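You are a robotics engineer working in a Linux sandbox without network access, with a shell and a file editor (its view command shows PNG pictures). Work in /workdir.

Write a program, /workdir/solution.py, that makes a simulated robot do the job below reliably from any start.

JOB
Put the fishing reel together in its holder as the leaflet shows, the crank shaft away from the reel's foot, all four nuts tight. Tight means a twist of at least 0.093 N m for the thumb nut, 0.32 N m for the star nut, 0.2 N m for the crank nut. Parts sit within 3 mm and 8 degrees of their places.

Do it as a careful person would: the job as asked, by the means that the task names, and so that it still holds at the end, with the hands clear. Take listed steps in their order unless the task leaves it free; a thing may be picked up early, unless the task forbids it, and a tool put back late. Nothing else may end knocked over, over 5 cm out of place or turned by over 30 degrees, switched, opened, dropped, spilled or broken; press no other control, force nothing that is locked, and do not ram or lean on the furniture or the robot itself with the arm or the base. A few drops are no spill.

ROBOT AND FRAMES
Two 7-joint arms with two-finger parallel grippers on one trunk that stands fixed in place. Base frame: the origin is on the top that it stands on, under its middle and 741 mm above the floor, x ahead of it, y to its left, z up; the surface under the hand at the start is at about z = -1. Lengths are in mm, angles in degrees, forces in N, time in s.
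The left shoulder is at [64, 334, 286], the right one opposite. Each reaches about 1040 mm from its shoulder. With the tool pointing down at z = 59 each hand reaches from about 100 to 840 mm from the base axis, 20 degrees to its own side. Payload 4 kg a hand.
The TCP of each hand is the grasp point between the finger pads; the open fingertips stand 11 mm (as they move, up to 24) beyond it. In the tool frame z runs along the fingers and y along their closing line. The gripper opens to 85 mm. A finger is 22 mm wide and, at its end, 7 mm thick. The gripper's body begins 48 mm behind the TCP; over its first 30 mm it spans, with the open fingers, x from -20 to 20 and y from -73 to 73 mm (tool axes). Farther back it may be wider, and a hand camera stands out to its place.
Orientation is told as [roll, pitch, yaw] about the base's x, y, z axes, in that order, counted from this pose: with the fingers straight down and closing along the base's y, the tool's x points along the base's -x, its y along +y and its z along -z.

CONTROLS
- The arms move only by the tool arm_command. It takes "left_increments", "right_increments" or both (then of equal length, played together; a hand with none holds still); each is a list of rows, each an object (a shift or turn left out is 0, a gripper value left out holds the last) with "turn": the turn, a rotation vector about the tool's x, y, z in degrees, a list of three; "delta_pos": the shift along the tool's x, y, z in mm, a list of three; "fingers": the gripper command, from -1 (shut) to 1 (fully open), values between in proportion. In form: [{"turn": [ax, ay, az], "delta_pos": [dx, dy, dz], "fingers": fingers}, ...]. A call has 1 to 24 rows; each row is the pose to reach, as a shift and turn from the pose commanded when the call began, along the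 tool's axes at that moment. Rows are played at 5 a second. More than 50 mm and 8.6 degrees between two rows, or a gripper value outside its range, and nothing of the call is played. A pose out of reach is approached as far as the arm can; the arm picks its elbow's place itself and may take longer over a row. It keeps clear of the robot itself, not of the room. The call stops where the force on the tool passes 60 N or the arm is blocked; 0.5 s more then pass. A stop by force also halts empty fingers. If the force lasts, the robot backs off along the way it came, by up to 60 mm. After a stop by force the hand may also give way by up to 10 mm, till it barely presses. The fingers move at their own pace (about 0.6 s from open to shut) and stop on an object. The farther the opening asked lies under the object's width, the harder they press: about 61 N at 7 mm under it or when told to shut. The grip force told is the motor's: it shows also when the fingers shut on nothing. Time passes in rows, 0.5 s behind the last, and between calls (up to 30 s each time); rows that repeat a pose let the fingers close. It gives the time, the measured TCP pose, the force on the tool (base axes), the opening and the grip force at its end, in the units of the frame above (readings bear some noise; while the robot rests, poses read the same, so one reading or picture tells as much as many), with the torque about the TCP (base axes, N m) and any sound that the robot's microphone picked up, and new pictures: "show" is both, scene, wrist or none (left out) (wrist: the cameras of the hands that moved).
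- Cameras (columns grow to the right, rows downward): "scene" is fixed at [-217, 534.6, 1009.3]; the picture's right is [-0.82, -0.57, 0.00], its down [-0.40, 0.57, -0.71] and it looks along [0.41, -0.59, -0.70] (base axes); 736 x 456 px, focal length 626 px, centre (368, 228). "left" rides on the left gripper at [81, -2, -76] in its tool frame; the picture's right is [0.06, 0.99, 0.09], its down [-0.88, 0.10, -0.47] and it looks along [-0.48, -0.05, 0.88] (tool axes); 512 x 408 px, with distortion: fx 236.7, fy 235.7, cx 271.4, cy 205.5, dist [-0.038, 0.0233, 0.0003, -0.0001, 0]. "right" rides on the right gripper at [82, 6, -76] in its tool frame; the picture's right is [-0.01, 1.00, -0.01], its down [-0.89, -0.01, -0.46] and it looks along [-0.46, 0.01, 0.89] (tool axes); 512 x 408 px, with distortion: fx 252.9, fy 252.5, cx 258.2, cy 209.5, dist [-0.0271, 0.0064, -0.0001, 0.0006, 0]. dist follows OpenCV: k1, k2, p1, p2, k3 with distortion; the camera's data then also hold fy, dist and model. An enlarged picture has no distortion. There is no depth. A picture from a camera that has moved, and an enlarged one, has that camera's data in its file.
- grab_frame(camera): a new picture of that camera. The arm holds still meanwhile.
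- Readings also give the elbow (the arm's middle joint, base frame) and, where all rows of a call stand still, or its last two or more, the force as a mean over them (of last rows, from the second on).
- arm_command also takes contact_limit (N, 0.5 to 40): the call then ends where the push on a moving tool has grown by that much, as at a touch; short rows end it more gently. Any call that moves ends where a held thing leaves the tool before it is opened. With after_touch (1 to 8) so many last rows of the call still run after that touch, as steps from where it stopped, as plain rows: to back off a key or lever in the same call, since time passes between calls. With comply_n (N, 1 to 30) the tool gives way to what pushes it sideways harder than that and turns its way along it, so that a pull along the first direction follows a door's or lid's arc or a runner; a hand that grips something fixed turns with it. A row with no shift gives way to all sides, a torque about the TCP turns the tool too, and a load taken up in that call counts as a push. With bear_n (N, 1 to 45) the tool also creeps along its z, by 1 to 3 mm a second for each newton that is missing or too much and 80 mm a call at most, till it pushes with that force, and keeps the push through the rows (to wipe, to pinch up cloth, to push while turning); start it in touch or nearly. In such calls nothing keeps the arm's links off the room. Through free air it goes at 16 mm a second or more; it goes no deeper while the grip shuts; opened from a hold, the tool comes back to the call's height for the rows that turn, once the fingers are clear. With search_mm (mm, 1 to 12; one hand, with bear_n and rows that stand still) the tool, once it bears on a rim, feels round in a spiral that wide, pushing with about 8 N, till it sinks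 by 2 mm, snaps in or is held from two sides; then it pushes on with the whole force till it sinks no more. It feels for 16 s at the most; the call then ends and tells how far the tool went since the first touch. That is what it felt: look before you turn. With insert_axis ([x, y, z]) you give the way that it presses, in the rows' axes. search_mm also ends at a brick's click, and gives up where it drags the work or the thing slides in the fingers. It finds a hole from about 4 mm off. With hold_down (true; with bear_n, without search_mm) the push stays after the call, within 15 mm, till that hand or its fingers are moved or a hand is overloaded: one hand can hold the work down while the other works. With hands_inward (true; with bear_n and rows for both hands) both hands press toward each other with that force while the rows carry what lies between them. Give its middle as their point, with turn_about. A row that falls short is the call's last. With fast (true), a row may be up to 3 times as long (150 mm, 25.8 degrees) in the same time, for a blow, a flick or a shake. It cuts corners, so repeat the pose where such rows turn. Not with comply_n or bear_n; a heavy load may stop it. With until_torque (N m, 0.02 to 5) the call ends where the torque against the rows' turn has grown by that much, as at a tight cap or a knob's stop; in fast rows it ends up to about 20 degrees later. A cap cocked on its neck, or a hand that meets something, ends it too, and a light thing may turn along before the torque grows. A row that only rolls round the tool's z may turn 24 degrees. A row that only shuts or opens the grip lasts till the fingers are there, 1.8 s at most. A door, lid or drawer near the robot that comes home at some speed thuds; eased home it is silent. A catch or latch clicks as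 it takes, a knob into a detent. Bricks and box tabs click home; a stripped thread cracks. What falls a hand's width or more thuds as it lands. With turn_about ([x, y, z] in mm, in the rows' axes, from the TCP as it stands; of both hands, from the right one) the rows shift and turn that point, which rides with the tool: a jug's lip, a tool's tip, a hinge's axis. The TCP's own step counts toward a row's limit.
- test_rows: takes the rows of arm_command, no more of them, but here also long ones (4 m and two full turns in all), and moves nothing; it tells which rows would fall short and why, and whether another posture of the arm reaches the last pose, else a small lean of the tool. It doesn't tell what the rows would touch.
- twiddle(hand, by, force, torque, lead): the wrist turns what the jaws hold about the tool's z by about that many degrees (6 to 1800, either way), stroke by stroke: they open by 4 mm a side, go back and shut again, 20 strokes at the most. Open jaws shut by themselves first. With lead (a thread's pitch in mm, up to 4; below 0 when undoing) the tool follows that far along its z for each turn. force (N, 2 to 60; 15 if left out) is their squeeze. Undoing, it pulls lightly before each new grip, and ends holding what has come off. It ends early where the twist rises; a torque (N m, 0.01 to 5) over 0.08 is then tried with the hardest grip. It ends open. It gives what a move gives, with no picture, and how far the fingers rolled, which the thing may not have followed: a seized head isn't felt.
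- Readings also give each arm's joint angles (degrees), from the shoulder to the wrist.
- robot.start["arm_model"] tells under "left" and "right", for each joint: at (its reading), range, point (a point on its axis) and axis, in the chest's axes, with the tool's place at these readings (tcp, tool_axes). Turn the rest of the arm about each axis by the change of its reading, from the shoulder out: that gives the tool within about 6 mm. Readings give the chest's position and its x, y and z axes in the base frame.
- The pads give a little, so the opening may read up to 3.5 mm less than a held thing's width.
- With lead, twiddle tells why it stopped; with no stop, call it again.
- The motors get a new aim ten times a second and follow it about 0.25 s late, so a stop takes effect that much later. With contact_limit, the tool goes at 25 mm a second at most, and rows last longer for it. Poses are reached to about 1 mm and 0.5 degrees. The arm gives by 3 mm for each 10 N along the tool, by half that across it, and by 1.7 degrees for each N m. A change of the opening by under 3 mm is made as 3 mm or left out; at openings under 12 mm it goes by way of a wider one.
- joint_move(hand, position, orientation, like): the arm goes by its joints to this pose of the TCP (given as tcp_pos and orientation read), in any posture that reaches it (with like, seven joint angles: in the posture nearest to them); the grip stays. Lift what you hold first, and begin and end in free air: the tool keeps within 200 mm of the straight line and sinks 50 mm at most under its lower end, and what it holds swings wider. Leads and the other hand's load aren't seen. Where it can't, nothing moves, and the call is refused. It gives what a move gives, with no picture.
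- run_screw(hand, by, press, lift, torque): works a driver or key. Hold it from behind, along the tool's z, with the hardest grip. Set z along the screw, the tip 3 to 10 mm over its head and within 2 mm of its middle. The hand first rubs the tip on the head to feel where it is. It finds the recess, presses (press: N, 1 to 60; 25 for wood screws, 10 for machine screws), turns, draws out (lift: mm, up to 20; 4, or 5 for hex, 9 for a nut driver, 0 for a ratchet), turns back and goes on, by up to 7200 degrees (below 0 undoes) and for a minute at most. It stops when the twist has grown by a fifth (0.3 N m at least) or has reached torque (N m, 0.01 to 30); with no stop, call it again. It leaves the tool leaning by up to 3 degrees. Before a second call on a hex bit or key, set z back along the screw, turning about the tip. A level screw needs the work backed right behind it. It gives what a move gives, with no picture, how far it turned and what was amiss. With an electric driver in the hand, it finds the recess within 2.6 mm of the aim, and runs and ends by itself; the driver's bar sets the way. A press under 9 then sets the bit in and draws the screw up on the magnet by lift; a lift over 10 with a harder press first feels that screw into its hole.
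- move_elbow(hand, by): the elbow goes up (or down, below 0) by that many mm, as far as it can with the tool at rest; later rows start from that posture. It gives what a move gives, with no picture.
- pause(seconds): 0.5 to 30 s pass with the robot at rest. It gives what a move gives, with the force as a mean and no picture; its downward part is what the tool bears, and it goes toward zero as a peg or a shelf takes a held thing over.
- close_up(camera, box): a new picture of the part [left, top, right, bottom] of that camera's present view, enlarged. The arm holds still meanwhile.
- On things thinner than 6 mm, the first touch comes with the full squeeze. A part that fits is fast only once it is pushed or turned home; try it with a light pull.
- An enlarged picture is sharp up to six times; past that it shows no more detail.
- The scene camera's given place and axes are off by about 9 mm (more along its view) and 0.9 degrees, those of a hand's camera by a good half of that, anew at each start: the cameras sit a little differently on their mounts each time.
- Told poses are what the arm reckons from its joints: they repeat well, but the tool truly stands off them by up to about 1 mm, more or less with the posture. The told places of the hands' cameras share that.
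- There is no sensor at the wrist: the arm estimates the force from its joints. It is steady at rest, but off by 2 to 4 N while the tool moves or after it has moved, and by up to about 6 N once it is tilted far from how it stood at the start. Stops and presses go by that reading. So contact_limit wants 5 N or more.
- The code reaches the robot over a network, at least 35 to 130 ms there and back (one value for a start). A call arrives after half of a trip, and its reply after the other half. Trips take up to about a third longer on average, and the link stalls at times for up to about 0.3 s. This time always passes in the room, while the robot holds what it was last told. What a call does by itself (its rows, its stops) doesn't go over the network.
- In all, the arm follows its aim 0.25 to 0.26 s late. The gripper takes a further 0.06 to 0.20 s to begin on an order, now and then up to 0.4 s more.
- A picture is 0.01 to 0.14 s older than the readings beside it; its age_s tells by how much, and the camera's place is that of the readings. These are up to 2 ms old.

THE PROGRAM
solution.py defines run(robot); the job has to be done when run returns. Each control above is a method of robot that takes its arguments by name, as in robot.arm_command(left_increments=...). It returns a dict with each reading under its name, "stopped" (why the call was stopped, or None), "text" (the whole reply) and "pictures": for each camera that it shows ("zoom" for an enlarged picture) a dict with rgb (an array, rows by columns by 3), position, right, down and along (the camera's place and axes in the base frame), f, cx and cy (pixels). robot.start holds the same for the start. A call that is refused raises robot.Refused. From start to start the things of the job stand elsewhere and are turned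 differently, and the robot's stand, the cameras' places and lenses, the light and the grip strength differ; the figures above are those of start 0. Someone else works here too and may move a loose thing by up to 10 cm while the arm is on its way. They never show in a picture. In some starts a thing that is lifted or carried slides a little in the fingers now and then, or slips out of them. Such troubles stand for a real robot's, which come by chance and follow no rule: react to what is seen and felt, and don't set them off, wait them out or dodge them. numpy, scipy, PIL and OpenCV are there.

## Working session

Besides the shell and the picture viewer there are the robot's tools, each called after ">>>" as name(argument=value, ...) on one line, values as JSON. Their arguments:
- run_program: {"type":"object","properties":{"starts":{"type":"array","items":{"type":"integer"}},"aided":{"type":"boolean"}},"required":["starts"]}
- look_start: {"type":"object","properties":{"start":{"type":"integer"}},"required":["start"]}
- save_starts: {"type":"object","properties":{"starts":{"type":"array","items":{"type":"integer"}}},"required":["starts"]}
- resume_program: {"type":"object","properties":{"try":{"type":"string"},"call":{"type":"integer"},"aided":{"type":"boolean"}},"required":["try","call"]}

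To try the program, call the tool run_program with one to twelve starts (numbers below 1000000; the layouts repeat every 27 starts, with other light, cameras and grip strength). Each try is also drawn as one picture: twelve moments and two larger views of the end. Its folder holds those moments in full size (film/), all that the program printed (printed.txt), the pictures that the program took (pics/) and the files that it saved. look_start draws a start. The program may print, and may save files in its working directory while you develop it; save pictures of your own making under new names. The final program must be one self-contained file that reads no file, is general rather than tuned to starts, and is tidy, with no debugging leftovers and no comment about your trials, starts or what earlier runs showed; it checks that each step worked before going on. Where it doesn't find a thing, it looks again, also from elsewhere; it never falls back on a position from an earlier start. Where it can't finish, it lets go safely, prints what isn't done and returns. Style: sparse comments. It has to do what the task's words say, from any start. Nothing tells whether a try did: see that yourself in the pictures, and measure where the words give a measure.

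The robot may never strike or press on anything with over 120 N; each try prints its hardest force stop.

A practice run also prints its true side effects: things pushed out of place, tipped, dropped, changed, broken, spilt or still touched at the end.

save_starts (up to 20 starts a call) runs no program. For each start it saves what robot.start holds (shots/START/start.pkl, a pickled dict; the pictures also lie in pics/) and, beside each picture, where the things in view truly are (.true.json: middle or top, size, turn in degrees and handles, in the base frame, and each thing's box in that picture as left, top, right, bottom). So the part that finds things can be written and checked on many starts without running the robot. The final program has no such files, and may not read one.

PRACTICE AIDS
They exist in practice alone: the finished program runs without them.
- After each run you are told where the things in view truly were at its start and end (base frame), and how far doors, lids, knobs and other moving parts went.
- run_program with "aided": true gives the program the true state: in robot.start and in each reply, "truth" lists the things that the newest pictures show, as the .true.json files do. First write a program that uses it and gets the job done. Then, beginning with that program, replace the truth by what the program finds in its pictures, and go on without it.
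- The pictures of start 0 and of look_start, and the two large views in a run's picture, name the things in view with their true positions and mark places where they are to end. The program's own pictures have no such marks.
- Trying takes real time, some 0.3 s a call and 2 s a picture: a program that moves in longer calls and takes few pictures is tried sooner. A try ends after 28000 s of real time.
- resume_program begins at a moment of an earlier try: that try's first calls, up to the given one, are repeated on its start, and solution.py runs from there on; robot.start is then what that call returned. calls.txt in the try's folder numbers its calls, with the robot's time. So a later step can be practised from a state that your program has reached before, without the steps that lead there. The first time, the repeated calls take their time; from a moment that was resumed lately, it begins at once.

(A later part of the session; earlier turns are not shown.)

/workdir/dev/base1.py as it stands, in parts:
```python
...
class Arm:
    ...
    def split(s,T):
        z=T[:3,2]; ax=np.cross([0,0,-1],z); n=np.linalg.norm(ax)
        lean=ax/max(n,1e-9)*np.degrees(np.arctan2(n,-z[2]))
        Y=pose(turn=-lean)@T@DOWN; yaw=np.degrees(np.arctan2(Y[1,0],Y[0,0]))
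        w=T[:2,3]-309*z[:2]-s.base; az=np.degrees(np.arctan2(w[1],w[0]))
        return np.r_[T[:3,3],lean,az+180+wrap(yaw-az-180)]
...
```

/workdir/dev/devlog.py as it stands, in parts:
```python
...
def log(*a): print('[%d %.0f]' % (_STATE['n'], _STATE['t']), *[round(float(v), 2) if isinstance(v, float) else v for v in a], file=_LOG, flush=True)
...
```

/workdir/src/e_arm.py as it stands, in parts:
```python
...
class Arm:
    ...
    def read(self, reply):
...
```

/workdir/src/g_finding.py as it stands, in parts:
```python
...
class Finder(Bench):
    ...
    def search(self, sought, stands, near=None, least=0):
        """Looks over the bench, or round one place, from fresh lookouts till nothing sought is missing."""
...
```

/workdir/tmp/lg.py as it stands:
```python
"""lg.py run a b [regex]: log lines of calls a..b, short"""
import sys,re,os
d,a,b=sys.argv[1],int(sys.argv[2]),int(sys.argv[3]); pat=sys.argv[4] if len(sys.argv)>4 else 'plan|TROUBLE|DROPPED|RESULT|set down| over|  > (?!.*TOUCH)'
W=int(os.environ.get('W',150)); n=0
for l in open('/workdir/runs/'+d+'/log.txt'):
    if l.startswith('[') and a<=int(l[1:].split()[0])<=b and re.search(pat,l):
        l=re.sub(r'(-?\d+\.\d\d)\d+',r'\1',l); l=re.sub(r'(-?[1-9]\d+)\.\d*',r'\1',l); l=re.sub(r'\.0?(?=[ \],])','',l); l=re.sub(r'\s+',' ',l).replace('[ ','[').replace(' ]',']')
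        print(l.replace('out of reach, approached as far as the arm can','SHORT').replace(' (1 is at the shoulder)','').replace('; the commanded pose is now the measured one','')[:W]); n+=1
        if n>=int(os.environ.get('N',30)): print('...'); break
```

```bash
cd /workdir && cat src/e_arm.py src/f_bench.py
```

```text
from d_vision import *  #DEV


# ---------------------------------------------------------------- the arms

UPPER_ARM, FOREARM, HAND = 421, 314, 309
OPEN = 85
STROKE = 120
MARGIN = 0.035
GRIPPER = Shape().box(-58, 108, -75, 75, -165, 24)


class Trouble(Exception):
    """A step did not work."""


def tip(width):
    """How far the fingertips stand beyond the TCP at this opening."""
    return np.sqrt(57.15 ** 2 - (width / 2 - 5.5) ** 2) - 32.9


def finger_boxes(width):
    end, near = tip(width), width / 2
    finger = ((11, 0, 6.6, -37.4, 0), (8, 6, 14, -45, -6), (19, 0, 31, -60, -39), (19, 0, min(44, 73 - near), -72, -55))
    return [(-x, x, *sorted((side * (near + y0), side * (near + y1))), end + z0, end + z1)
            for x, y0, y1, z0, z1 in finger for side in (1, -1)] + [(-20, 20, -73, 73, -100, -48)]


@lru_cache(maxsize=64)
def finger_shape(width):
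    s = Shape()
    for box in finger_boxes(width):
        s.box(*box, edges=False)
    return s


@lru_cache(maxsize=64)
def hand_balls(width):
    """The hand as balls in the tool's frame."""
    balls = [(0, 0, z, 40) for z in range(-135, -HAND, -35)] + [(0, 0, -HAND, 50)]
    for box in finger_boxes(width) + [(-56, -30, -17, 17, -121, -77), (33, 78, -46, 46, -164, -139)]:
        spans = np.reshape(box, (3, 2))
        r = np.diff(spans).min() / 2
        inner = [np.linspace(a + r, b - r, int((b - a - 2 * r) / (1.7 * r) + 1.9)) for a, b in spans]
        balls += [*product(*inner, [r]), *product(*spans, [0])]
    return np.array(balls)


def link(a, b, radius):
    return Body(Shape().solid(radius, -radius, norm(b - a) + radius), pose(a, swing(Z, unit(b - a + 0.01))))


def between(A, B, step):
    """The way from A to B, in rows that the arm takes."""
    move = change(A, B)
    rolls = norm(move[:3]) + norm(np.cross(move[3:], A[:3, 2])) < 1e-4
    count = int(max(norm(move[:3]) / step, norm(move[3:]) / (23.8 if rolls else 8.4))) + 1
    return [nudge(A, move * k / count) for k in range(1, count)] + [B]


class Arm:
    def __init__(self, robot, name):
        self.robot, self.name = robot, name
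        self.side = 1 if name == "left" else -1
        start = robot.start
        self.shoulder = start["chest position"] + start["arm_model"][name]["point"][0] * FLAT
        self.read(start)
        self.aim = self.T
        self.lens = robot.grab_frame(camera=name)["pictures"][name]
        self.mount = inv(self.T) @ camera_pose(self.lens)
        self.correction = np.eye(4)
        self.grey = np.median(self.lens["rgb"][:250], axis=(0, 1))
        self.load = self.load_seen = self.grasp = None
        self.sag = 0

    def read(self, reply):
        turn = Rotation.from_euler("xyz", reply[self.name + "_orientation"], degrees=True)
        self.T = pose(reply[self.name + "_tcp_pos"], turn.as_rotvec(degrees=True)) @ DOWN
        self.force = np.array(reply[self.name + "_wrist_force"])
        self.twist = reply[self.name + "_torque"][2]
        self.elbow = np.array(reply[self.name + "_elbow"])
        self.joints = np.array(reply[self.name + "_joint angles"])
        self.width = reply[self.name + "_width"]
        self.stopped = reply["stopped"]
        note_reply(self, reply)  #LOG
        return reply

    def wrist(self, T):
        return T[:3, 3] - HAND * T[:3, 2] - self.shoulder

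    def posture(self, T):
        """The joint angles at T with the elbow straight up."""
        wrist = self.wrist(T)
        span, azimuth = norm(wrist), bearing(wrist)
        bend = np.arccos(np.clip((span ** 2 - UPPER_ARM ** 2 - FOREARM ** 2) / (2 * UPPER_ARM * FOREARM), -1, 1))
        lean, bend = np.degrees([np.arccos(wrist[2] / span) - np.arcsin(FOREARM * np.sin(bend) / span), bend])
        rest = (rz(azimuth) @ ry(lean + bend)).T @ T
        return np.array([-self.side * azimuth, lean, 0, bend, self.side * bearing(rest[:, 2]), slant(rest),
                         -self.side * bearing(rest[2])])

    def raised_elbow(self, T):
        lean = np.radians(self.posture(T)[1])
        return UPPER_ARM * (np.sin(lean) * unit(self.wrist(T) * FLAT) + np.cos(lean) * Z)

    def strain(self, T):
        """How near the joints come to their ends at T, from 0 (nowhere) to 1 (out of reach) and more."""
        ends = abs(self.posture(T)[[0, 4, 5, 6]] - [0, 0, 64, 0]) / [160, 100, 50, 165]
        return max(*ends, abs(norm(self.wrist(T)) - 491) / 240)

    def reach(self, T, joints):
        """Goes to T by the joints; False if the robot will not."""
        angles = Rotation.from_matrix((T @ DOWN)[:3, :3]).as_euler("xyz", degrees=True)
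        before = self.joints, _STATE['t']  #LOG
        try:
            self.read(self.robot.joint_move(hand=self.name, position=T[:3, 3].tolist(), orientation=angles.tolist(),
                                            like=joints.tolist()))
        except self.robot.Refused:
            log('      REFUSED', self.name, self.joints, joints, T[:3, 3])  #LOG
            return False
        log('      hop', self.name, abs(self.joints - before[0]).max(), _STATE['t'] - before[1], abs(self.joints - joints).max(), norm(change(T, self.T)))  #LOG
        self.aim = self.T
        return True

    def straighten(self):
        """Raises the elbow, which swings out as the tool turns, in steps that leave the tool where it is."""
        T = self.aim
        for remaining in range(int(abs(self.joints[2]) / 28), 0, -1):
            if not self.reach(T, self.joints + (self.posture(T) - self.joints) / (remaining + 0.2)) or self.stopped:
                return

    def hop(self, poses):
        """As many of the poses as lie on one straight move of the joints."""
        joints = (np.array([self.posture(T) for T in poses]) - self.posture(self.aim)) * [1, 1, 1, 1, 1, 0.7, 0.25]
        for count in range(2, len(poses) + 1):
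            direction = unit(joints[count - 1])
            if norm(joints[:count] - np.outer(joints[:count] @ direction, direction), axis=1).max() > 0.8:
                return poses[:count - 1]
        return poses

    def holds(self):
        return bool(self.load) and self.width > self.grasp.hold.width - 4.5

    def coordinates(self, T):
        """Azimuth and radius of the wrist, height of the TCP, and the tool's lean and yaw against the arm."""
        wrist = self.wrist(T)
        local = rz(-bearing(wrist)) @ T
        lean = swing(-Z, local[:3, 2])
        yaw = wrap(bearing((pose(turn=-lean) @ local)[:, 0]))
        return np.r_[bearing(wrist), norm(wrist[:2]), T[2, 3], lean, yaw]

    def placed(self, c):
        """The pose with these coordinates, its radius kept within reach."""
        T = rz(c[0]) @ pose(turn=c[3:6]) @ rz(c[6] + 180) @ DOWN
        rise = c[2] - HAND * T[2, 2] - self.shoulder[2]
        radius = np.clip(c[1], *np.sqrt((np.array([258, 724]) ** 2 - rise ** 2).clip(0)))
        T[:3, 3] = self.shoulder + radius * heading(c[0]) + rise * Z + HAND * T[:3, 2]
        return T

    def path(self, stops, step):
        poses = []
        for a, b in zip(stops, stops[1:]):
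            probe = [self.placed(c) for c in np.linspace(a, b, 9)]
            moves = np.array([change(A, B) for A, B in zip(probe, probe[1:])])
            count = 8 * max(norm(moves[:, :3], axis=1).max() / step, norm(moves[:, 3:], axis=1).max() / 8.2)
            poses += [self.placed(c) for c in np.linspace(a, b, int(count + 0.99) + 1)[1:]]
        return poses

    def balls(self, poses, width, load=None, margin=MARGIN):
        """The arm, its hand and the load at each of the poses, with a margin that grows away from the fingertips."""
        hand = np.vstack([hand_balls(width), [*apply(self.mount @ self.correction, -16 * Z), 22]])
        hand[:, 3] += 0.5 + margin * (tip(width) - hand[:, 2])
        if load:
            hand = np.vstack([hand, np.insert(apply(load.T, load.shape.skin), 3, 0, axis=1)])
        balls = []
        for T in poses:
            elbow = self.raised_elbow(T)
            limbs = self.shoulder + np.r_[np.linspace(self.wrist(T), elbow, 6)[1:], np.linspace(elbow / 2, elbow, 4)]
            balls += [np.c_[apply(T, hand[:, :3]), hand[:, 3]], np.insert(limbs, 3, 56, axis=1)]
        return np.vstack(balls)

    def links(self, T=None):
        """The arm as bodies, as it stands or as it would stand at T."""
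        T, elbow = (self.T, self.elbow) if T is None else (T, self.shoulder + self.raised_elbow(T))
        wrist, palm = apply(T, -HAND * Z), apply(T, -110 * Z)
        return [link(self.shoulder, elbow, 62), link(elbow, wrist, 58), link(wrist, palm, 48), Body(GRIPPER, T)]

    def play(self, poses, width=None, step=48, **options):
        """Goes through the poses; False if the arm was stopped or fell short."""
        poses = [T for A, B in zip([self.aim] + poses, poses) for T in between(A, B, step)]
        for i in range(0, len(poses), 24):
            rows = []
            for T in poses[i:i + 24]:
                move = inv(self.aim) @ T
                rows.append({"delta_pos": move[:3, 3].tolist(), "turn": turn_of(move).tolist()})
                if width is not None:
                    rows[-1]["fingers"] = float(np.clip(2 * width / OPEN - 1, -1, 1))
            reply = self.read(self.robot.arm_command(**{self.name + "_increments": rows}, **options))
            if self.stopped or "out of reach" in reply["text"]:
                self.aim = self.T
                return False
            self.aim = T
        return True

    def line(self, goal, step=12, width=None, rest=False, **options):
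        arrived = self.play((1 + 2 * rest) * [goal], width, step, **options)
        if arrived and rest:
            self.aim = nudge(self.aim, 0.4 * change(self.aim, self.T))
        return arrived

    def roll(self, angle, step=23.5, **options):
        count = int(abs(angle) / step) + 1
        return self.play([self.aim @ rz(angle * (k + 1) / count) for k in range(count)], **options)

    def feel(self, goal, step):
        """Goes toward the goal till the tool touches something; True if it did."""
        return not self.line(goal, step, contact_limit=8)

    def rise(self, height):
        return self.line(up(height) @ self.aim, 10, rest=True)

    def grip(self, width):
        self.play(2 * [self.aim], width)

    def camera(self, T):
        return T @ self.mount @ self.correction

    def pixels(self, T, points):
        local = apply(inv(self.camera(T)), points)
        return [self.lens["cx"], self.lens["cy"]] + self.lens["f"] * local[..., :2] / np.maximum(local[..., 2:], 20)

    def enlarge(self, u=0, v=0, half=np.inf):
        rows, columns = self.lens["rgb"].shape[:2]
        half = int(np.clip(half, rows / 12, rows / 2))
        wide = int(half * columns / rows)
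        u, v = int(np.clip(u, wide, columns - wide)), int(np.clip(v, half, rows - half))
        reply = self.robot.close_up(camera=self.name, box=[u - wide, v - half, u + wide, v + half])
        view = View(reply["pictures"]["zoom"], self.correction, self.grey)
        view.arm, view.tool = self, view.told @ inv(self.mount)
        view.screens.append(Body(finger_shape(self.width), view.tool))
        return view

    def look(self, point, radius):
        depth = max(apply(inv(self.camera(self.T)), point)[2], 20)
        return self.enlarge(*self.pixels(self.T, point), self.lens["f"] * radius / depth)
from e_arm import *  #DEV


# ---------------------------------------------------------------- moving about the bench

LOOKOUT, PARKED = 370, 410
MAST = Shape().solid(56, -15, 50).solid(44, 50, 92).box(-118, 70, -28, 28, 88, 112).solid(20, 100, 1200, (-8, 0))
COLUMN = Shape().solid(50.5, -300, 60).box(-52, 52, -52, 52, -300, -282)
SHOULDER = Shape().solid(60, -45, 100)
WALL = Shape().box(-1200, 1200, 110, 1500, 0, 1200)
OVER_REEL = Shape().solid(64, -140, 0)


class Bench:
    """What is known to stand on the bench, and safe ways for the arms among it."""

    def __init__(self, robot):
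        self.robot = robot
        self.arms = [Arm(robot, "left"), Arm(robot, "right")]
        self.table = -4
        self.trunk = [Body(MAST, np.eye(4))] + [Body(COLUMN, pose(arm.shoulder)) for arm in self.arms]
        self.holder = self.leaflet = self.frame = None
        self.reel, self.loose, self.cartons = [], [], []
        self.cruise = LOOKOUT - 25

    def other(self, arm):
        return self.arms[arm is self.arms[0]]

    @property
    def reel_top(self):
        return max(part.T[2, 3] + part.kind.height for part in self.reel)

    def on_reel(self, thing):
        return norm((thing.middle - self.frame[:3, 3]) * FLAT) < 62

    def bodies(self, without=()):
        known = self.trunk + self.loose + [self.holder]
        known += [Thing(part.kind, self.frame @ part.T) for part in self.reel if part not in without]
        known += [self.leaflet, Body(WALL, self.leaflet.T)] if self.leaflet else []
        return [body for body in known if body and body not in without]

    def obstacles(self, without=()):
        return self.bodies(without) + self.cartons

    def look(self, arm, point, radius, without=()):
        view = arm.look(point, radius)
        view.screens += self.bodies(without) + self.other(arm).links()
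        return view

    def route(self, arm, goal, width):
        """A way to the goal that keeps well clear of everything, and the share of clearance that it lacks.
        A part is carried low over the bench for as much of the way as there is room."""
        a, b = arm.coordinates(arm.aim), arm.coordinates(goal)
        bodies = self.obstacles() + self.other(arm).links()
        bodies += [Body(OVER_REEL, self.frame @ up(self.reel_top))] if self.reel else []
        ends = [arm.balls([arm.aim], arm.width, arm.load), arm.balls([goal], width, arm.load)]
        wanted = np.minimum(gaps(np.vstack(ends), bodies) - 2, 20)
        hang = max(c[2] - (balls[:, 2] - balls[:, 3]).min() for c, balls in zip((a, b), ends))
        low = self.table + self.cruise + hang
        level = max(a[2], b[2], low)

        def way(stops, floor=level):
            stops[:, 2] = stops[:, 2].clip(floor, max(level, 420))
            poses = arm.path([a, *stops, b], 30 if arm.load else 42) or [goal]
            balls = np.vstack([arm.balls(poses[:2], arm.width, arm.load), arm.balls(poses[1:] or poses, width, arm.load)])
            lack = (wanted - gaps(balls, bodies, 25)) / np.maximum(wanted, 3)
            strain = max(map(arm.strain, poses)) - max(1.03, arm.strain(arm.aim))
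            return norm(lack.clip(0)) + (0.5 + strain) * (strain > 0), poses, stops

        best = (np.inf,)
        for share, rise in sorted(product((0.8, 0.6, 0.4, 0.2, 0), (0, 15, 45)), key=lambda p: p[1] - 60 * p[0]):
            if best[0] > 0.15 and arm.load and a[2] < low + rise < b[2] - 30:
                beside = np.r_[a[:2] + share * (b - a)[:2], b[2:]]
                stops = np.array([a, beside, beside, b])
                stops[:2, 2] = low + rise
                best = min(best, way(stops, low), key=first)
        for (radius, lean), rise in product(((0, 1), (300, 1), (250, 0), (190, 0)), (0, 35, 70, 120, 190, 290)):
            if best[0] > 0.15:
                stops = np.array([a, a, b, b])
                stops[:, 2] = level + rise
                stops[1:3, 1] = radius or stops[1:3, 1]
                stops[1:3, 3:6] *= lean
                best = min(best, way(stops), key=first)
        for shake in np.random.default_rng(0).normal(size=(120, 4, 7)) * [3, 20, 20, 3, 3, 0, 12]:
            if best[0] > 0.15:
                best = min(best, way(best[2] + shake), key=first)
        return best[:2]

    def follow(self, arm, poses, width):
        """Goes along a way. Its ends and stretches near the robot itself are played as rows,
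        the rest as moves of the joints, which keep the elbow up."""
        if len(poses) > 6:
            robot = self.trunk + self.other(arm).links()
            if not arm.play(poses[:2]):
                return False
            arm.straighten()
            poses = poses[2:]
            while len(poses) > 2 and not arm.stopped:
                hop = arm.hop(poses[:-2])
                poses = poses[len(hop):]
                free = gaps(arm.balls([arm.aim] + hop, OPEN, arm.load), robot).min() > 20
                if not (free and arm.reach(hop[-1], arm.posture(hop[-1])) or arm.play(hop)):
                    return False
            if arm.stopped:
                return False
        return arm.play(poses, width)

    def travel(self, arm, goal, width=None):
        for _ in range(3):
            if width is not None and width < arm.width - 5:
                arm.grip(width)
            lack, poses = self.route(arm, goal, arm.width if width is None else width)
            if lack > .15: log('  tight route', arm.name, lack, arm.coordinates(arm.aim), arm.coordinates(goal))  #LOG
            if lack > 0.75:
                raise Trouble("no free way for the %s arm" % arm.name)
            if self.follow(arm, poses, width) and arm.line(goal, width=width, rest=True):
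                return
            if arm.stopped:
                break
        raise Trouble("the %s arm was held up on its way" % arm.name)

    def park(self, arm, goal):
        """Keeps this arm folded up, away from the reel and from the other arm on its way to the goal."""
        def nearness(T):
            distances = np.minimum(norm([(T - goal)[:2, 3], (T - self.frame)[:2, 3]], axis=1), (300, 450))
            return -distances @ (1, 0.5) - 4 * gaps(balls, arm.links(T), 90).min()

        def cost(T):
            return nearness(T) + abs(arm.coordinates(T)[:2] - (now[0], 0)) @ (0.25, 0.4) + 60 * (T[0, 3] < 0)

        other, now = self.other(arm), arm.coordinates(arm.aim)
        balls = other.balls([other.aim, goal @ up(80), *(goal @ rz(turn) for turn in range(0, 360, 90))], OPEN)
        bodies = self.obstacles() + other.links()
        spots = [arm.placed([arm.side * azimuth, radius, PARKED, 0, 0, 0, 0])
                 for azimuth, radius in product(range(-150, 151, 15), (235, 365))]
        for T in sorted(spots, key=cost):
            if abs(now[2] - PARKED) < 5 and nearness(arm.aim) < nearness(T) + 50:
                return
            if gaps(arm.balls([T], OPEN), bodies).min() > 30 and self.route(arm, T, OPEN)[0] < 0.6:
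                return self.travel(arm, T, OPEN)

    def send(self, arm, goal, width=None):
        """Makes room for the arm and takes it to the goal."""
        self.park(self.other(arm), goal)
        self.travel(arm, goal, width)
```

```bash
cd /workdir && ls runs/033_start166/snaps | grep -i "cover\|collar\|gear" | tail -30; cd tmp && W=230 python3 lg.py 033_start166 835 870
```

```text
0631_hoversmall_gear.jpg
0633_oversmall_gear.jpg
0638_gripsmall_gear.jpg
0660_seensmall_gear.jpg
0680_hoverlarge_gear.jpg
0705_study0large_gear.jpg
0705_study1large_gear.jpg
0705_study2large_gear.jpg
0712_hoverlarge_gear.jpg
0714_overlarge_gear.jpg
0719_griplarge_gear.jpg
0736_hoverlarge_gear.jpg
0738_overlarge_gear.jpg
0743_griplarge_gear.jpg
0767_seenlarge_gear.jpg
0773_hoverdrag_collar.jpg
0775_overdrag_collar.jpg
0780_gripdrag_collar.jpg
0804_seendrag_collar.jpg
0810_hovergear_cover.jpg
0812_overgear_cover.jpg
0817_gripgear_cover.jpg
0833_hovergear_cover.jpg
0835_overgear_cover.jpg
0840_gripgear_cover.jpg
0864_seengear_cover.jpg
[835 1142] over 0.72 [-0.08 0.22 -0.13 0.06 0.08 0.04] z 0.17 | true [0.2 0.1 0.1] yaw 1 tilt 0 
[864 1174] plan left thumb nut [233 -55 -1.75] slant 0.01 spin 135 tilt 0 later 0 open 32 cost 0.99 
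```

```bash
cd /workdir/tmp && cat lg.py | head -30; W=200 N=80 python3 lg.py 033_start166 640 868 "down|seen|aimed|reel|gripped|plan|STEP|SLID|RETRY"
```

```text
"""lg.py run a b [regex]: log lines of calls a..b, short"""
import sys,re,os
d,a,b=sys.argv[1],int(sys.argv[2]),int(sys.argv[3]); pat=sys.argv[4] if len(sys.argv)>4 else 'plan|TROUBLE|DROPPED|RESULT|set down| over|  > (?!.*TOUCH)'
W=int(os.environ.get('W',150)); n=0
for l in open('/workdir/runs/'+d+'/log.txt'):
    if l.startswith('[') and a<=int(l[1:].split()[0])<=b and re.search(pat,l):
        l=re.sub(r'(-?\d+\.\d\d)\d+',r'\1',l); l=re.sub(r'(-?[1-9]\d+)\.\d*',r'\1',l); l=re.sub(r'\.0?(?=[ \],])','',l); l=re.sub(r'\s+',' ',l).replace('[ ','[').replace(' ]',']')
        print(l.replace('out of reach, approached as far as the arm can','SHORT').replace(' (1 is at the shoulder)','').replace('; the commanded pose is now the measured one','')[:W]); n+=1
        if n>=int(os.environ.get('N',30)): print('...'); break
[649 889] reel [-0.09 0.41 0.01 -0 -0 0.53] 0.69 | true [-0.3 -0.5 -0.3] yaw -0 tilt 0 
[652 892] reel [0.28 0.22 0.13 -0.02 0.02 -0.29] 0.67 | true [-0.6 -0.7 -0.4] yaw 0 tilt 0 
[653 894] aimed [0.52 -0.47 81 -0.16 0.11 -0.26] 
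[655 899] down -0.28 sag 0.17 [0.02 -0.25 65 -0.16 0.11 -0.26] [0 -0.9 1.9] 
[659 904] reel [-0.33 -0.14 -0.1 -0.01 0.02 0.02] 0.69 | true [-0.3 -0.6 -0.3] yaw 0 tilt 0 
[660 904] seen 0.67 [0.02 0.49 -0.15 -0.07 -0.02 -0.02] | true [0.3 -0.4 -0.2] yaw -10 tilt 0 
[660 904] STEP 6 large gear 
[660 904] plan right large gear [395 -395 -4.04] slant 0.03 spin 165 tilt 0 later 0 open 47 cost 2.85 
[705 961] plan right large gear [352 -431 -4.4] slant 0.13 spin 150 tilt -12 later 0 open 47 cost 5.98 relay 
[719 984] gripped 32 0.66 [-0.63 0.01 -0.19 0.04 -0.1 0.39] bias [0.32 0.01 -0.47 -0.01 0.22 -0] at [7.45 -0.17 19] 
[728 998] set down [0.54 0.54 0.52 0.06 -0.12 0.01] [473 -235 -8.77] 0 
[730 1001] plan right large gear [473 -235 -4.27] slant 0 spin 255 tilt 0 later 0 open 47 cost 1.46 
[743 1018] gripped 32 0.64 [-0.53 -0.2 -0.24 -0.09 -0.25 0.06] bias [0.5 0.01 -0.66 0.01 0.39 0.01] at [-0.87 -0.19 19] 
[754 1031] reel [0.52 -0.64 0.18 0 -0 0.17] 0.77 | true [-0.8 0.1 -0.5] yaw -0 tilt 0 
[757 1033] reel [-0.45 0.12 0.01 -0 -0.01 0] 0.8 | true [-0.3 -0.1 -0.5] yaw -0 tilt 0 
[758 1035] aimed [0.01 0.77 127 -0.11 0.11 0.2] 
[762 1043] down -0.13 sag 0.15 [-0.8 0.19 66 -0.11 0.11 0.2] [0.1 0.2 1] 
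[766 1049] reel [0.14 -0.04 0.01 -0.01 0.01 -0.16] 0.76 | true [-0.5 -0 -0.5] yaw 0 tilt 0 
[767 1049] seen 0.6 [-0.19 0.6 0.04 -0.05 -0 0.31] | true [-0 0.8 0] yaw -4 tilt 0 
[767 1049] STEP 7 drag collar 
[767 1049] plan right drag collar [384 -481 1.09] slant 0.04 spin 150 tilt 0 later 0 open 29 cost 1.99 
[780 1066] gripped 14 0.46 [-0.42 -0.31 -0.12 0.03 0.18 -0.02] bias [0.27 0.01 -0.38 -0.03 -0.18 -0] at [-0.4 -0.2 17] 
[791 1079] reel [0.03 -0.09 0.01 -0 -0 0.15] 0.79 | true [-0.5 0.1 -0.5] yaw -0 tilt 0 
[794 1081] reel [0.03 0.29 0.1 -0.01 -0.01 -0] 0.8 | true [-0.5 -0.2 -0.6] yaw -0 tilt 0 
[795 1082] aimed [-0.41 -0.02 127 0.09 0.07 -0.08] 
[799 1090] down 0.22 sag 0.1 [0.04 0.85 75 0.09 0.07 -0.08] [-0.4 0.7 2.2] 
[803 1095] reel [-0.02 -0.38 -0.15 -0.01 0.01 -0.09] 0.76 | true [-0.5 0.2 -0.5] yaw -0 tilt 0 
[804 1095] seen 0.52 [-0.52 0.23 0.24 -0.18 0.03 0] | true [0.1 0.5 0.1] yaw -0 tilt 0 
[804 1095] STEP 8 gear cover 
[804 1095] plan right gear cover [267 -527 5.22] slant 0.2 spin 225 tilt -12 later 0 open 34 cost 7.55 relay 
[817 1116] gripped 20 0.6 [-0.65 -0.07 -0.19 0.08 -0.36 0.32] bias [0.04 0.01 -0.24 -0.04 0.13 -0.17] at [7.67 -0.16 20] 
[826 1130] set down [-0.18 0.41 0.45 0.21 0.15 0.12] [473 -236 -8.77] 0 
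[828 1133] plan right gear cover [473 -236 4.73] slant 0 spin 270 tilt 0 later 0 open 34 cost 1.04 
[840 1148] gripped 20 0.66 [-0.54 -0.36 -0.23 0.21 -0.2 -0] bias [0.11 0 -0.33 -0.03 0.11 0.01] at [-0.48 -0.12 19] 
[851 1158] reel [-0.15 0.17 -0.01 -0 0.01 0.16] 0.66 | true [-0.4 -0 -0.5] yaw -0 tilt 0 
[854 1161] reel [0.48 0.39 -0.09 -0 0.03 -0.06] 0.64 | true [-0.9 -0.4 -0.4] yaw -0 tilt 0 
[855 1162] aimed [0.32 0.07 99 -0.06 0.06 -0.17] 
[859 1168] down 2.48 sag 0.19 [-0.07 0.13 68 -0.06 0.06 -0.17] [0 0.7 -3] 
[863 1174] reel [-0.38 -0.25 -0.09 -0.01 0.02 -0.09] 0.5 | true [-0.5 -0.2 -0.3] yaw -0 tilt 0 
[864 1174] seen 0.63 [-0.37 0.28 2.3 -1.69 0.07 0.01] | true [-0.1 0 0.2] yaw -0 tilt 2 
[864 1174] STEP 9 thumb nut 
[864 1174] plan left thumb nut [233 -55 -1.75] slant 0.01 spin 135 tilt 0 later 0 open 32 cost 0.99 
```

View /workdir/runs/033_start166/snaps/0864_seengear_cover.jpg

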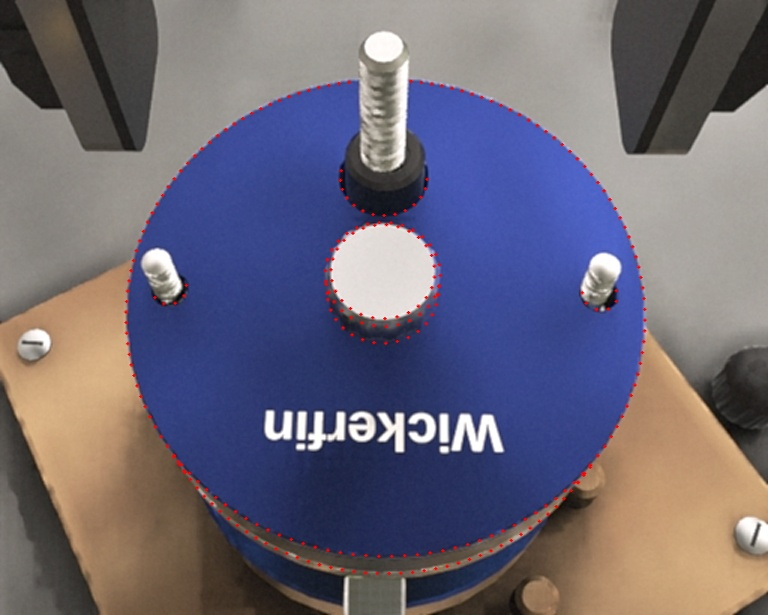

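```bash
cd /workdir/tmp && cat t64.py; python3 t64.py 2>&1 | tail -40
```

```text
import glob,re,sys,numpy as np
res={}
for d in sorted(glob.glob('/workdir/runs/%s_start*'%(sys.argv[1] if sys.argv[1:] else '02[367]'))):
    cur=None
    for l in open(d+'/log.txt'):
        m=re.search(r'STEP (\d+) (.*)',l)
        if m: cur=(int(m[1]),m[2])
        m=re.search(r'\]   down (\S+) sag (\S+)',l)
        if m and float(m[1])<4.5: res.setdefault(cur,[]).append((float(m[1]),float(m[2])))
for k in sorted(res):
    a=np.array(res[k]); print(k,len(a),'proud mean %.2f sd %.2f min %.2f max %.2f'%(a[:,0].mean(),a[:,0].std(),a[:,0].min(),a[:,0].max()),'raw %.2f sd %.2f'%(a.sum(1).mean(),a.sum(1).std()))
(0, 'pillar') 22 proud mean 0.05 sd 0.49 min -1.16 max 0.99 raw 0.05 sd 0.49
(1, 'pillar') 21 proud mean 0.04 sd 0.52 min -0.91 max 1.36 raw 0.04 sd 0.48
(2, 'pillar') 21 proud mean 0.27 sd 0.31 min -0.25 max 0.90 raw 0.28 sd 0.34
(3, 'spool') 21 proud mean 0.24 sd 0.23 min -0.25 max 0.60 raw 0.30 sd 0.22
(4, 'bridge plate') 21 proud mean 0.11 sd 0.32 min -0.49 max 0.68 raw 0.25 sd 0.37
(5, 'small gear') 20 proud mean -0.09 sd 0.26 min -0.76 max 0.22 raw 0.08 sd 0.35
(6, 'large gear') 20 proud mean 0.23 sd 0.21 min -0.19 max 0.50 raw 0.37 sd 0.31
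(7, 'drag collar') 20 proud mean 0.20 sd 0.21 min -0.11 max 0.64 raw 0.42 sd 0.31
(8, 'gear cover') 17 proud mean 1.00 sd 0.82 min -0.03 max 2.34 raw 1.23 sd 0.87
(9, 'thumb nut') 17 proud mean 0.57 sd 0.56 min -0.61 max 1.78 raw 1.10 sd 0.50
(10, 'thumb nut') 17 proud mean 0.59 sd 0.62 min -0.38 max 2.14 raw 1.18 sd 0.53
(11, 'star nut') 17 proud mean 0.13 sd 0.60 min -0.91 max 1.45 raw 0.83 sd 0.83
(12, 'crank') 17 proud mean -0.14 sd 0.48 min -1.07 max 0.71 raw 0.64 sd 0.61
(13, 'crank nut') 22 proud mean 0.87 sd 0.93 min -0.64 max 2.21 raw 1.60 sd 1.12
```

```bash
cd /workdir/tmp && cat > t80.py <<'E'
import glob,re,sys,numpy as np
for d in sorted(glob.glob('/workdir/runs/0[23][0-9]_start*')):
    try: L=open(d+'/log.txt').read().split('\n')
    except: continue
    cur=None; out=[]; prev={}
    for l in L:
        m=re.search(r'STEP (\d+) (.*)',l)
        if m: cur=int(m[1])
        m=re.search(r'\]   down (\S+) sag (\S+) \[([^\]]*)\] \[([^\]]*)\]',l)
        if m and cur==8:
            v=np.array(m[3].split(),float); out.append('down %.1f xy(%.1f %.1f) yaw %.1f'%(float(m[1]),v[0],v[1],v[5]))
        m=re.search(r'\]   seen (\S+) \[([^\]]*)\]',l)
        if m and cur in(4,7,8,9,10):
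            v=np.array(m[2].split(),float)
            if cur==8: out.append('SEEN (%.1f %.1f %.1f) tilt %.1f %.1f'%tuple(v[:5]))
            elif cur==7: out.append('collar (%.1f %.1f)'%tuple(v[:2]))
            elif cur==4: out.append('plate (%.1f %.1f)'%tuple(v[:2]))
            else: out.append('nut %.1f'%v[2])
    if out: print(d.split('/')[-1],' | '.join(out))
E
python3 t80.py | cut -c1-170 | tail -52
```

```text
023_start2 plate (-0.5 -0.1) | collar (0.1 0.8) | down 0.1 xy(0.3 0.2) yaw 0.1 | SEEN (-0.0 -0.1 0.0) tilt -0.1 -0.0 | nut 0.6 | nut 0.3
023_start23 plate (0.0 0.5) | collar (0.1 -0.0) | down 2.0 xy(-0.7 -0.0) yaw 0.2 | SEEN (-1.1 -0.3 1.1) tilt 0.0 0.9 | nut 0.6 | nut 0.9
023_start24 plate (-0.5 -0.2) | collar (-0.4 0.3) | down 0.4 xy(0.1 0.4) yaw -0.2 | SEEN (-0.1 0.2 0.5) tilt 0.0 0.1 | nut 1.0 | nut 0.8
023_start7 plate (-0.4 0.1)
026_start33 plate (0.8 -0.3) | collar (0.1 0.1)
026_start37 plate (-0.1 -0.0) | collar (-0.2 0.7) | down 1.4 xy(-0.5 0.2) yaw -0.0 | SEEN (-0.5 0.3 0.3) tilt -0.0 -0.0 | nut 0.9 | nut 0.7
026_start39 plate (0.6 0.3) | collar (0.1 -0.0) | down 0.7 xy(-0.1 0.4) yaw 0.0 | SEEN (0.4 0.5 0.9) tilt 0.0 0.0 | nut 1.6 | nut 1.0
026_start40 plate (-0.5 -0.2) | collar (-0.4 0.3)
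026_start42 plate (0.6 -0.3) | collar (0.8 0.4) | down 0.4 xy(-0.1 -0.0) yaw 0.1 | SEEN (0.1 0.1 0.3) tilt -0.2 -0.3 | nut -1.2 | nut -1.4 | nut 4.7 | nut 2.4 | nut 0.1
026_start61 plate (0.3 0.6) | collar (-0.1 0.0)
026_start63 plate (-0.0 0.3) | collar (0.1 -0.4) | down 0.6 xy(-0.5 1.1) yaw 0.2 | SEEN (0.1 0.3 0.5) tilt -0.0 -0.0 | nut 0.8 | nut 1.0
027_start45 plate (0.3 0.0) | collar (0.5 0.1) | down 1.5 xy(-0.4 0.2) yaw 0.1 | SEEN (-0.0 0.3 0.6) tilt 0.1 0.0 | nut 0.5 | nut 0.7
027_start47 plate (0.3 -0.4) | collar (-0.2 -0.2) | down 1.7 xy(-0.4 0.2) yaw 0.1 | SEEN (0.1 0.5 1.0) tilt -0.2 -0.8 | nut 0.9 | nut 1.6 | nut 1.5 | nut 0.9
027_start60 plate (-0.0 -0.4) | collar (0.1 0.1) | down -0.0 xy(0.3 0.4) yaw -0.1 | SEEN (-0.0 0.4 0.0) tilt -0.1 -0.0 | nut 0.4 | nut 0.5
027_start62 plate (0.6 0.1) | collar (-0.1 -0.3) | down 2.2 xy(0.1 -0.2) yaw -0.0 | SEEN (0.2 0.3 1.0) tilt -0.1 -0.8 | nut 1.0 | nut 0.8
027_start66 plate (-0.3 -0.6) | collar (0.8 -0.3) | down 0.5 xy(-0.1 0.1) yaw 0.0 | SEEN (0.2 -0.4 1.0) tilt -0.1 0.1 | nut 1.6 | nut 0.9 | nut 1.8
027_start67 plate (-0.7 0.2) | collar (-0.5 0.5) | down 0.2 xy(0.0 0.2) yaw -0.1 | SEEN (-0.3 0.5 0.1) tilt -0.1 -0.0 | nut 0.4 | nut 0.3
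027_start69 plate (-0.2 0.3) | collar (0.4 0.1) | down 0.8 xy(-0.0 0.3) yaw 0.2 | SEEN (0.1 0.5 0.6) tilt -0.1 0.0 | nut 0.4 | nut 0.6
027_start88 plate (-0.8 0.0) | collar (-0.1 0.4) | down 2.3 xy(0.3 -0.5) yaw 0.3 | SEEN (0.4 -0.1 2.7) tilt -0.2 0.0 | SEEN (0.6 -0.2 2.8) tilt 0.3 0.1 | SEEN (-0.2 -0.3 
030_start136 plate (-0.1 -0.2) | collar (-0.2 -0.2) | down 0.4 xy(-0.2 0.2) yaw -0.1 | SEEN (-0.3 0.0 0.7) tilt -0.1 0.0 | nut 1.1 | nut 0.7
030_start139 plate (-0.5 -0.1) | collar (-0.2 0.2) | down 2.3 xy(0.1 0.2) yaw 0.0 | SEEN (-0.2 0.4 0.4) tilt 0.1 0.1 | nut 0.6 | nut 0.5
030_start70 plate (-0.2 0.6) | collar (-0.1 0.0) | down 0.5 xy(-0.2 0.2) yaw 0.1 | SEEN (-0.4 0.2 0.8) tilt 0.1 -0.0 | nut 1.1 | nut 0.9
030_start75 plate (-0.2 0.3) | collar (-0.1 -0.4) | down 1.6 xy(0.0 -0.5) yaw -0.2 | SEEN (0.5 0.1 0.3) tilt -0.1 0.0 | nut 0.6 | nut 0.5
030_start79 plate (0.5 -0.2) | collar (-0.2 -0.0) | down 0.5 xy(0.4 0.5) yaw -0.1 | SEEN (0.3 0.5 0.8) tilt -0.0 0.0 | nut 1.6 | nut 0.8
030_start80 plate (-0.2 -0.2) | collar (-0.0 -0.3) | down 0.1 xy(0.1 0.5) yaw 0.0 | SEEN (-0.3 0.1 0.1) tilt 0.0 -0.1 | nut 0.3 | nut 0.5
030_start86 plate (0.0 0.6) | collar (0.2 -0.4) | down 0.3 xy(0.2 0.3) yaw -0.0 | SEEN (0.5 0.2 0.6) tilt -0.0 0.0 | nut 1.4 | nut 0.8
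031_start100 plate (-0.1 0.5) | collar (0.1 0.4) | down 1.9 xy(-0.3 0.1) yaw 0.1 | SEEN (-0.3 -0.3 0.5) tilt -0.2 -0.0 | nut 0.6 | nut 0.9
031_start103 plate (0.3 0.3) | collar (0.1 0.3) | down 0.7 xy(0.1 0.3) yaw -0.3 | SEEN (0.5 0.2 0.6) tilt -0.2 -0.1 | nut 1.0 | nut 0.7
031_start105 plate (-0.5 -0.1) | collar (-0.3 0.7) | down 0.3 xy(0.2 -0.0) yaw 0.0 | SEEN (-0.2 0.2 0.4) tilt -0.1 0.1 | nut 0.5 | nut 0.3
031_start84 plate (-0.0 -0.1) | collar (0.2 0.7) | down 1.4 xy(-0.0 0.1) yaw 0.0 | SEEN (-0.4 0.5 0.9) tilt 0.1 0.1 | nut 1.4 | nut 0.9
031_start91 plate (-0.1 -0.3) | collar (-0.5 0.5) | down 0.2 xy(0.3 0.2) yaw -0.2 | SEEN (-0.5 -0.1 0.7) tilt 0.1 0.0 | nut 1.2 | nut 0.6
031_start95 plate (0.2 -0.6) | collar (0.3 0.4) | down 0.7 xy(-0.4 0.0) yaw 0.0 | SEEN (-0.4 -0.0 0.7) tilt -0.2 0.0 | nut 0.8 | nut 1.5
031_start97 plate (0.5 0.1) | collar (0.8 -0.2) | down 0.3 xy(-0.1 -0.1) yaw -0.1 | SEEN (0.1 -0.1 0.4) tilt -0.0 -0.0 | nut 0.6 | nut 0.3
032_start108 plate (-0.5 0.0) | collar (0.4 -0.0) | down 1.5 xy(0.0 -0.3) yaw 0.4 | SEEN (0.4 -0.2 0.9) tilt -0.1 0.1 | nut 1.3 | nut 1.0
032_start110 plate (0.3 0.3) | collar (0.3 -0.0) | down 0.2 xy(0.3 -0.1) yaw -0.1 | SEEN (0.2 -0.2 -0.0) tilt 0.0 0.1 | nut 0.8 | nut -0.1
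032_start114 plate (0.1 0.2) | collar (-0.0 -0.0) | down -0.1 xy(0.8 0.9) yaw 0.1 | SEEN (0.1 0.0 -0.0) tilt -0.0 0.1 | nut 0.1 | nut 0.2
032_start116 plate (0.4 0.2) | collar (-0.3 0.5) | down 0.2 xy(-0.8 -0.0) yaw -0.0 | SEEN (-0.5 -0.5 0.4) tilt -0.1 0.0 | nut 0.5 | nut 0.8
032_start117 plate (-0.4 -0.1) | collar (0.5 -0.2) | down 0.6 xy(-0.4 0.6) yaw -0.0 | SEEN (0.2 0.1 0.3) tilt -0.2 -0.1 | nut 0.3 | nut 1.0
032_start120 plate (0.3 0.3) | collar (0.4 0.7) | down 0.3 xy(0.2 -0.2) yaw 0.1 | SEEN (0.2 0.6 1.1) tilt 0.1 -0.0 | nut 1.0 | nut 0.8
032_start121 plate (-0.1 0.4) | collar (-0.3 0.5) | down 1.4 xy(1.0 0.1) yaw 0.2 | SEEN (0.4 0.2 0.2) tilt -0.1 0.0 | nut 0.4 | nut 0.5
032_start125 plate (-0.3 -0.1) | collar (-0.0 0.4) | down 0.5 xy(0.3 0.0) yaw -0.0 | SEEN (0.6 0.5 0.5) tilt -0.0 0.0 | nut 0.6 | nut 0.4
032_start126 plate (-0.4 0.5) | collar (0.1 0.2) | down 1.1 xy(-0.4 0.5) yaw -0.1 | SEEN (-0.3 0.3 0.3) tilt -0.0 0.0 | nut 0.7 | nut 0.2
032_start128 plate (-0.4 0.5) | collar (-0.0 -0.1) | down 0.2 xy(-0.0 -0.2) yaw 0.1 | SEEN (0.1 0.2 0.6) tilt -0.1 -0.0 | nut 1.0 | nut 0.7
033_start163 plate (-0.2 0.2) | collar (0.1 -0.3) | down 0.5 xy(-0.4 0.3) yaw 0.2 | SEEN (-0.5 -0.0 0.6) tilt -0.1 0.1 | nut 1.0 | nut 1.1
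033_start166 plate (-0.3 -0.0) | collar (-0.5 0.2) | down 2.5 xy(-0.1 0.1) yaw -0.2 | SEEN (-0.4 0.3 2.3) tilt -1.7 0.1 | nut 2.5 | nut 0.4 | nut 1.9
033_start167 plate (-0.5 0.4) | collar (-0.4 0.0) | down 1.8 xy(-0.1 0.1) yaw 0.1 | SEEN (0.3 0.1 0.6) tilt -0.0 -0.1 | nut 0.9 | nut 1.1
033_start169 plate (0.5 0.0) | collar (0.3 -0.1) | down 0.1 xy(0.5 0.5) yaw 0.1 | SEEN (0.3 0.1 0.6) tilt -0.1 0.0 | nut 0.9 | nut 1.1
033_start177 plate (0.5 0.0) | collar (0.2 -0.2) | down 0.2 xy(-0.2 0.5) yaw -0.2 | SEEN (-0.0 -0.1 0.8) tilt -0.1 0.1 | nut 0.9 | nut 0.7
033_start183 plate (-0.8 0.2) | collar (-0.2 -0.3) | down 0.4 xy(0.2 0.4) yaw 0.1 | SEEN (-0.1 0.2 0.4) tilt -0.0 0.0 | nut 0.9 | nut 0.4
033_start185 plate (-0.4 -0.0) | collar (0.0 -0.2) | down 1.6 xy(-0.5 0.2) yaw 0.1 | SEEN (-0.2 0.3 0.8) tilt -0.2 -0.8 | nut 0.7 | nut 0.7
033_start187 plate (0.4 -0.5) | collar (0.3 0.4) | down 1.6 xy(0.2 -0.0) yaw 0.0 | SEEN (0.4 0.2 1.0) tilt 0.0 0.1 | nut 1.4 | nut 1.2
033_start188 plate (0.3 0.5) | collar (0.2 0.2) | down 0.3 xy(-0.4 0.6) yaw 0.1 | SEEN (0.4 0.5 0.7) tilt -0.2 -0.1 | nut 0.9 | nut 0.7
```

```bash
cd /workdir && cat dev/resume.py; cat build.py; sed -n 850,866p runs/033_start166/calls.txt | cut -c1-200; cat tmp/rv.py; grep -n "STEP 8\|down\|seen" runs/027_start88/log.txt | sed -n '/STEP 8/,+8p' | cut -c1-160
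```

```text
def revive(robot, fn):
    s = pickle.load(open(fn, 'rb'))
    kinds = {k.name: k for k in globals().values() if isinstance(k, Kind)}
    def rich(o):
        if isinstance(o, list): return [rich(v) for v in o]
        if isinstance(o, dict) and o.get('_') == 'thing': return Thing(kinds[o['name']], o['T'])
        if isinstance(o, dict) and o.get('_') == 'body':
            sh = Shape(); vars(sh).update(o['shape']); return Body(sh, o['T'])
        return o
    todo = STEPS[len(STEPS) - s['left']:]
    robot.start.setdefault('chest position', np.array([0, 0, s['arms'][0]['shoulder'][2]]))
    robot.start['arm_model'] = {n: {'point': [d['shoulder'] - robot.start['chest position']]} for n, d in zip(('left', 'right'), s['arms'])}
    b = Fitter(robot, [BLOCK] + [t.kind for t in todo])
    for a, d in zip(b.arms, s['arms']): a.correction, a.grey, a.mount = d['correction'], d['grey'], d['mount']
    for k in 'frame table holder leaflet reel loose cartons'.split(): setattr(b, k, rich(s[k]))
    for t, q in zip(b.loose, s['scores']): t.score = q
    b.cruise = 80
    return b, todo
"""build.py [final] [extra files]: joins src/*.py into solution.py"""
import glob,sys,re
final='final' in sys.argv
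extra=[a for a in sys.argv[1:] if a.endswith('.py')]
out=[]
for f in sorted(glob.glob('/workdir/src/?_*.py')):
    for l in open(f).read().rstrip('\n').split('\n'):
        if l.endswith('#DEV') or (final and l.endswith('#LOG')): continue
        out.append(l)
s='\n'.join(out)+'\n'
if not final:
    s="import os\nos.environ['OPENBLAS_NUM_THREADS']='1'\n"+s+open('/workdir/dev/devlog.py').read()
for f in extra: s+=open(f).read()
open('/workdir/solution.py','w').write(s); compile(s,'solution.py','exec'); print(len(s.split('\n')),'lines')
850 1158.5 s close_up
851 1158.6 s close_up
852 1160.9 s arm_command
853 1161.0 s close_up
854 1161.1 s close_up
855 1162.3 s arm_command
856 1164.6 s arm_command
857 1166.8 s arm_command
858 1168.5 s arm_command
859 1168.6 s close_up
860 1169.8 s arm_command
861 1172.0 s arm_command
862 1173.5 s arm_command
863 1173.6 s close_up
864 1173.8 s close_up
865 1176.1 s arm_command
866 1177.7 s joint_move
from off import *
import re,json,glob
from PIL import Image
np.set_printoptions(precision=2,suppress=True,linewidth=200)
class Run:
    def __init__(s,d):
        s.d=d='/workdir/runs/'+d; s.states=sorted(glob.glob(d+'/state_*.pkl'),key=lambda f:int(f.split('_')[-1][:-4])); s.b=offline(s.states[0])
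        s.calls={int(l.split()[0]):l for l in open(d+'/calls.txt') if 'close_up' in l}
        s.files=dict(zip(s.calls,sorted(glob.glob(d+'/pics/*_zoom.png'),key=lambda f:int(f.split('/')[-1].split('_')[0]))))
        s.lines=open(d+'/log.txt').read().split('\n')
    def at(s,n): return offline([f for f in s.states if int(f.split('_')[-1][:-4])<=n][-1])
    def view(s,n,arm):
        arm=s.b.arms[arm=='right']; f=s.files[n]; j=json.load(open(f[:-3]+'json')); j['rgb']=np.array(Image.open(f).convert('RGB'))
        v=View(j,arm.correction,arm.grey); v.tool=v.told@inv(arm.mount); v.arm=arm; v.n=n; return v
    def picks(s,name=None):
        out=[]; cur=None
        for l in s.lines:
            if not l.startswith('['): continue
            n=int(l[1:].split()[0]); w=l.split()
            m=re.search(r' plan (\w+) ([a-z ]+) \[([^\]]*)\] slant (\S+) spin (\S+) tilt (\S+) later (\S+) open (\S+)',l)
            if m:
                cur=dict(kind=KINDS[m[2]],arm=m[1],middle=np.array(m[3].split(),float),slant=float(m[4]),tilt=float(m[6]),opening=float(m[8]),hand=[],seen=[],reel=[],run=s)
                if name in (None,m[2]): out.append(cur)
                else: cur=None
            elif cur and len(w)>2:
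                if w[2] in('hover','over','gripped'): cur[w[2]]=s.view(n,cur['arm'])
                elif w[2]=='in': cur['hand'].append(s.view(n,cur['arm']))
                elif w[2] in('seen','reel'): cur[w[2]].append(s.view(n,cur['arm']))
        return out
486:[779 1094] STEP 8 gear cover
519:[819 1155]   set down [ 0.25  0.21 -0.03  0.14 -0.16  0.07] [238.28 -61.96  -9.33] 0
552:[863 1220]   down 2.34 sag 0.22 [ 0.3  -0.52 68.26  0.03  0.22  0.28] [1.3 0.4 1.4]
554:[868 1225]   seen 0.68 [ 0.44 -0.13  2.67 -0.2   0.03  0.61] | true [ 0.9 -1.5 -0.1] yaw -0 tilt 0
556:[874 1234]   seen 0.68 [ 0.62 -0.24  2.79  0.3   0.14  0.39] | true [ 0.5 -1.2 -0.1] yaw -1 tilt 0
559:[881 1242]   seen 0.7 [-0.24 -0.26  2.45  0.01  0.18  1.37] | true [ 0.8 -1.6 -0.1] yaw -1 tilt 0
585:[910 1291]   set down [ 0.34 -0.03  0.42 -0.03  0.22 -0.05] [258.36 -82.63  -9.33] 0
606:[938 1336]   down -0.61 sag 1.02 [ 0.48  0.4  88.41 -0.01 -0.22  0.02] [1.8 0.7 1.5]
640:[1010 1467]   seen 0.62 [-0.82  0.01  1.83 -0.02  0.19 -0.  ] | true [ 0.2 -1.2  0.6] yaw 0 tilt 0
```

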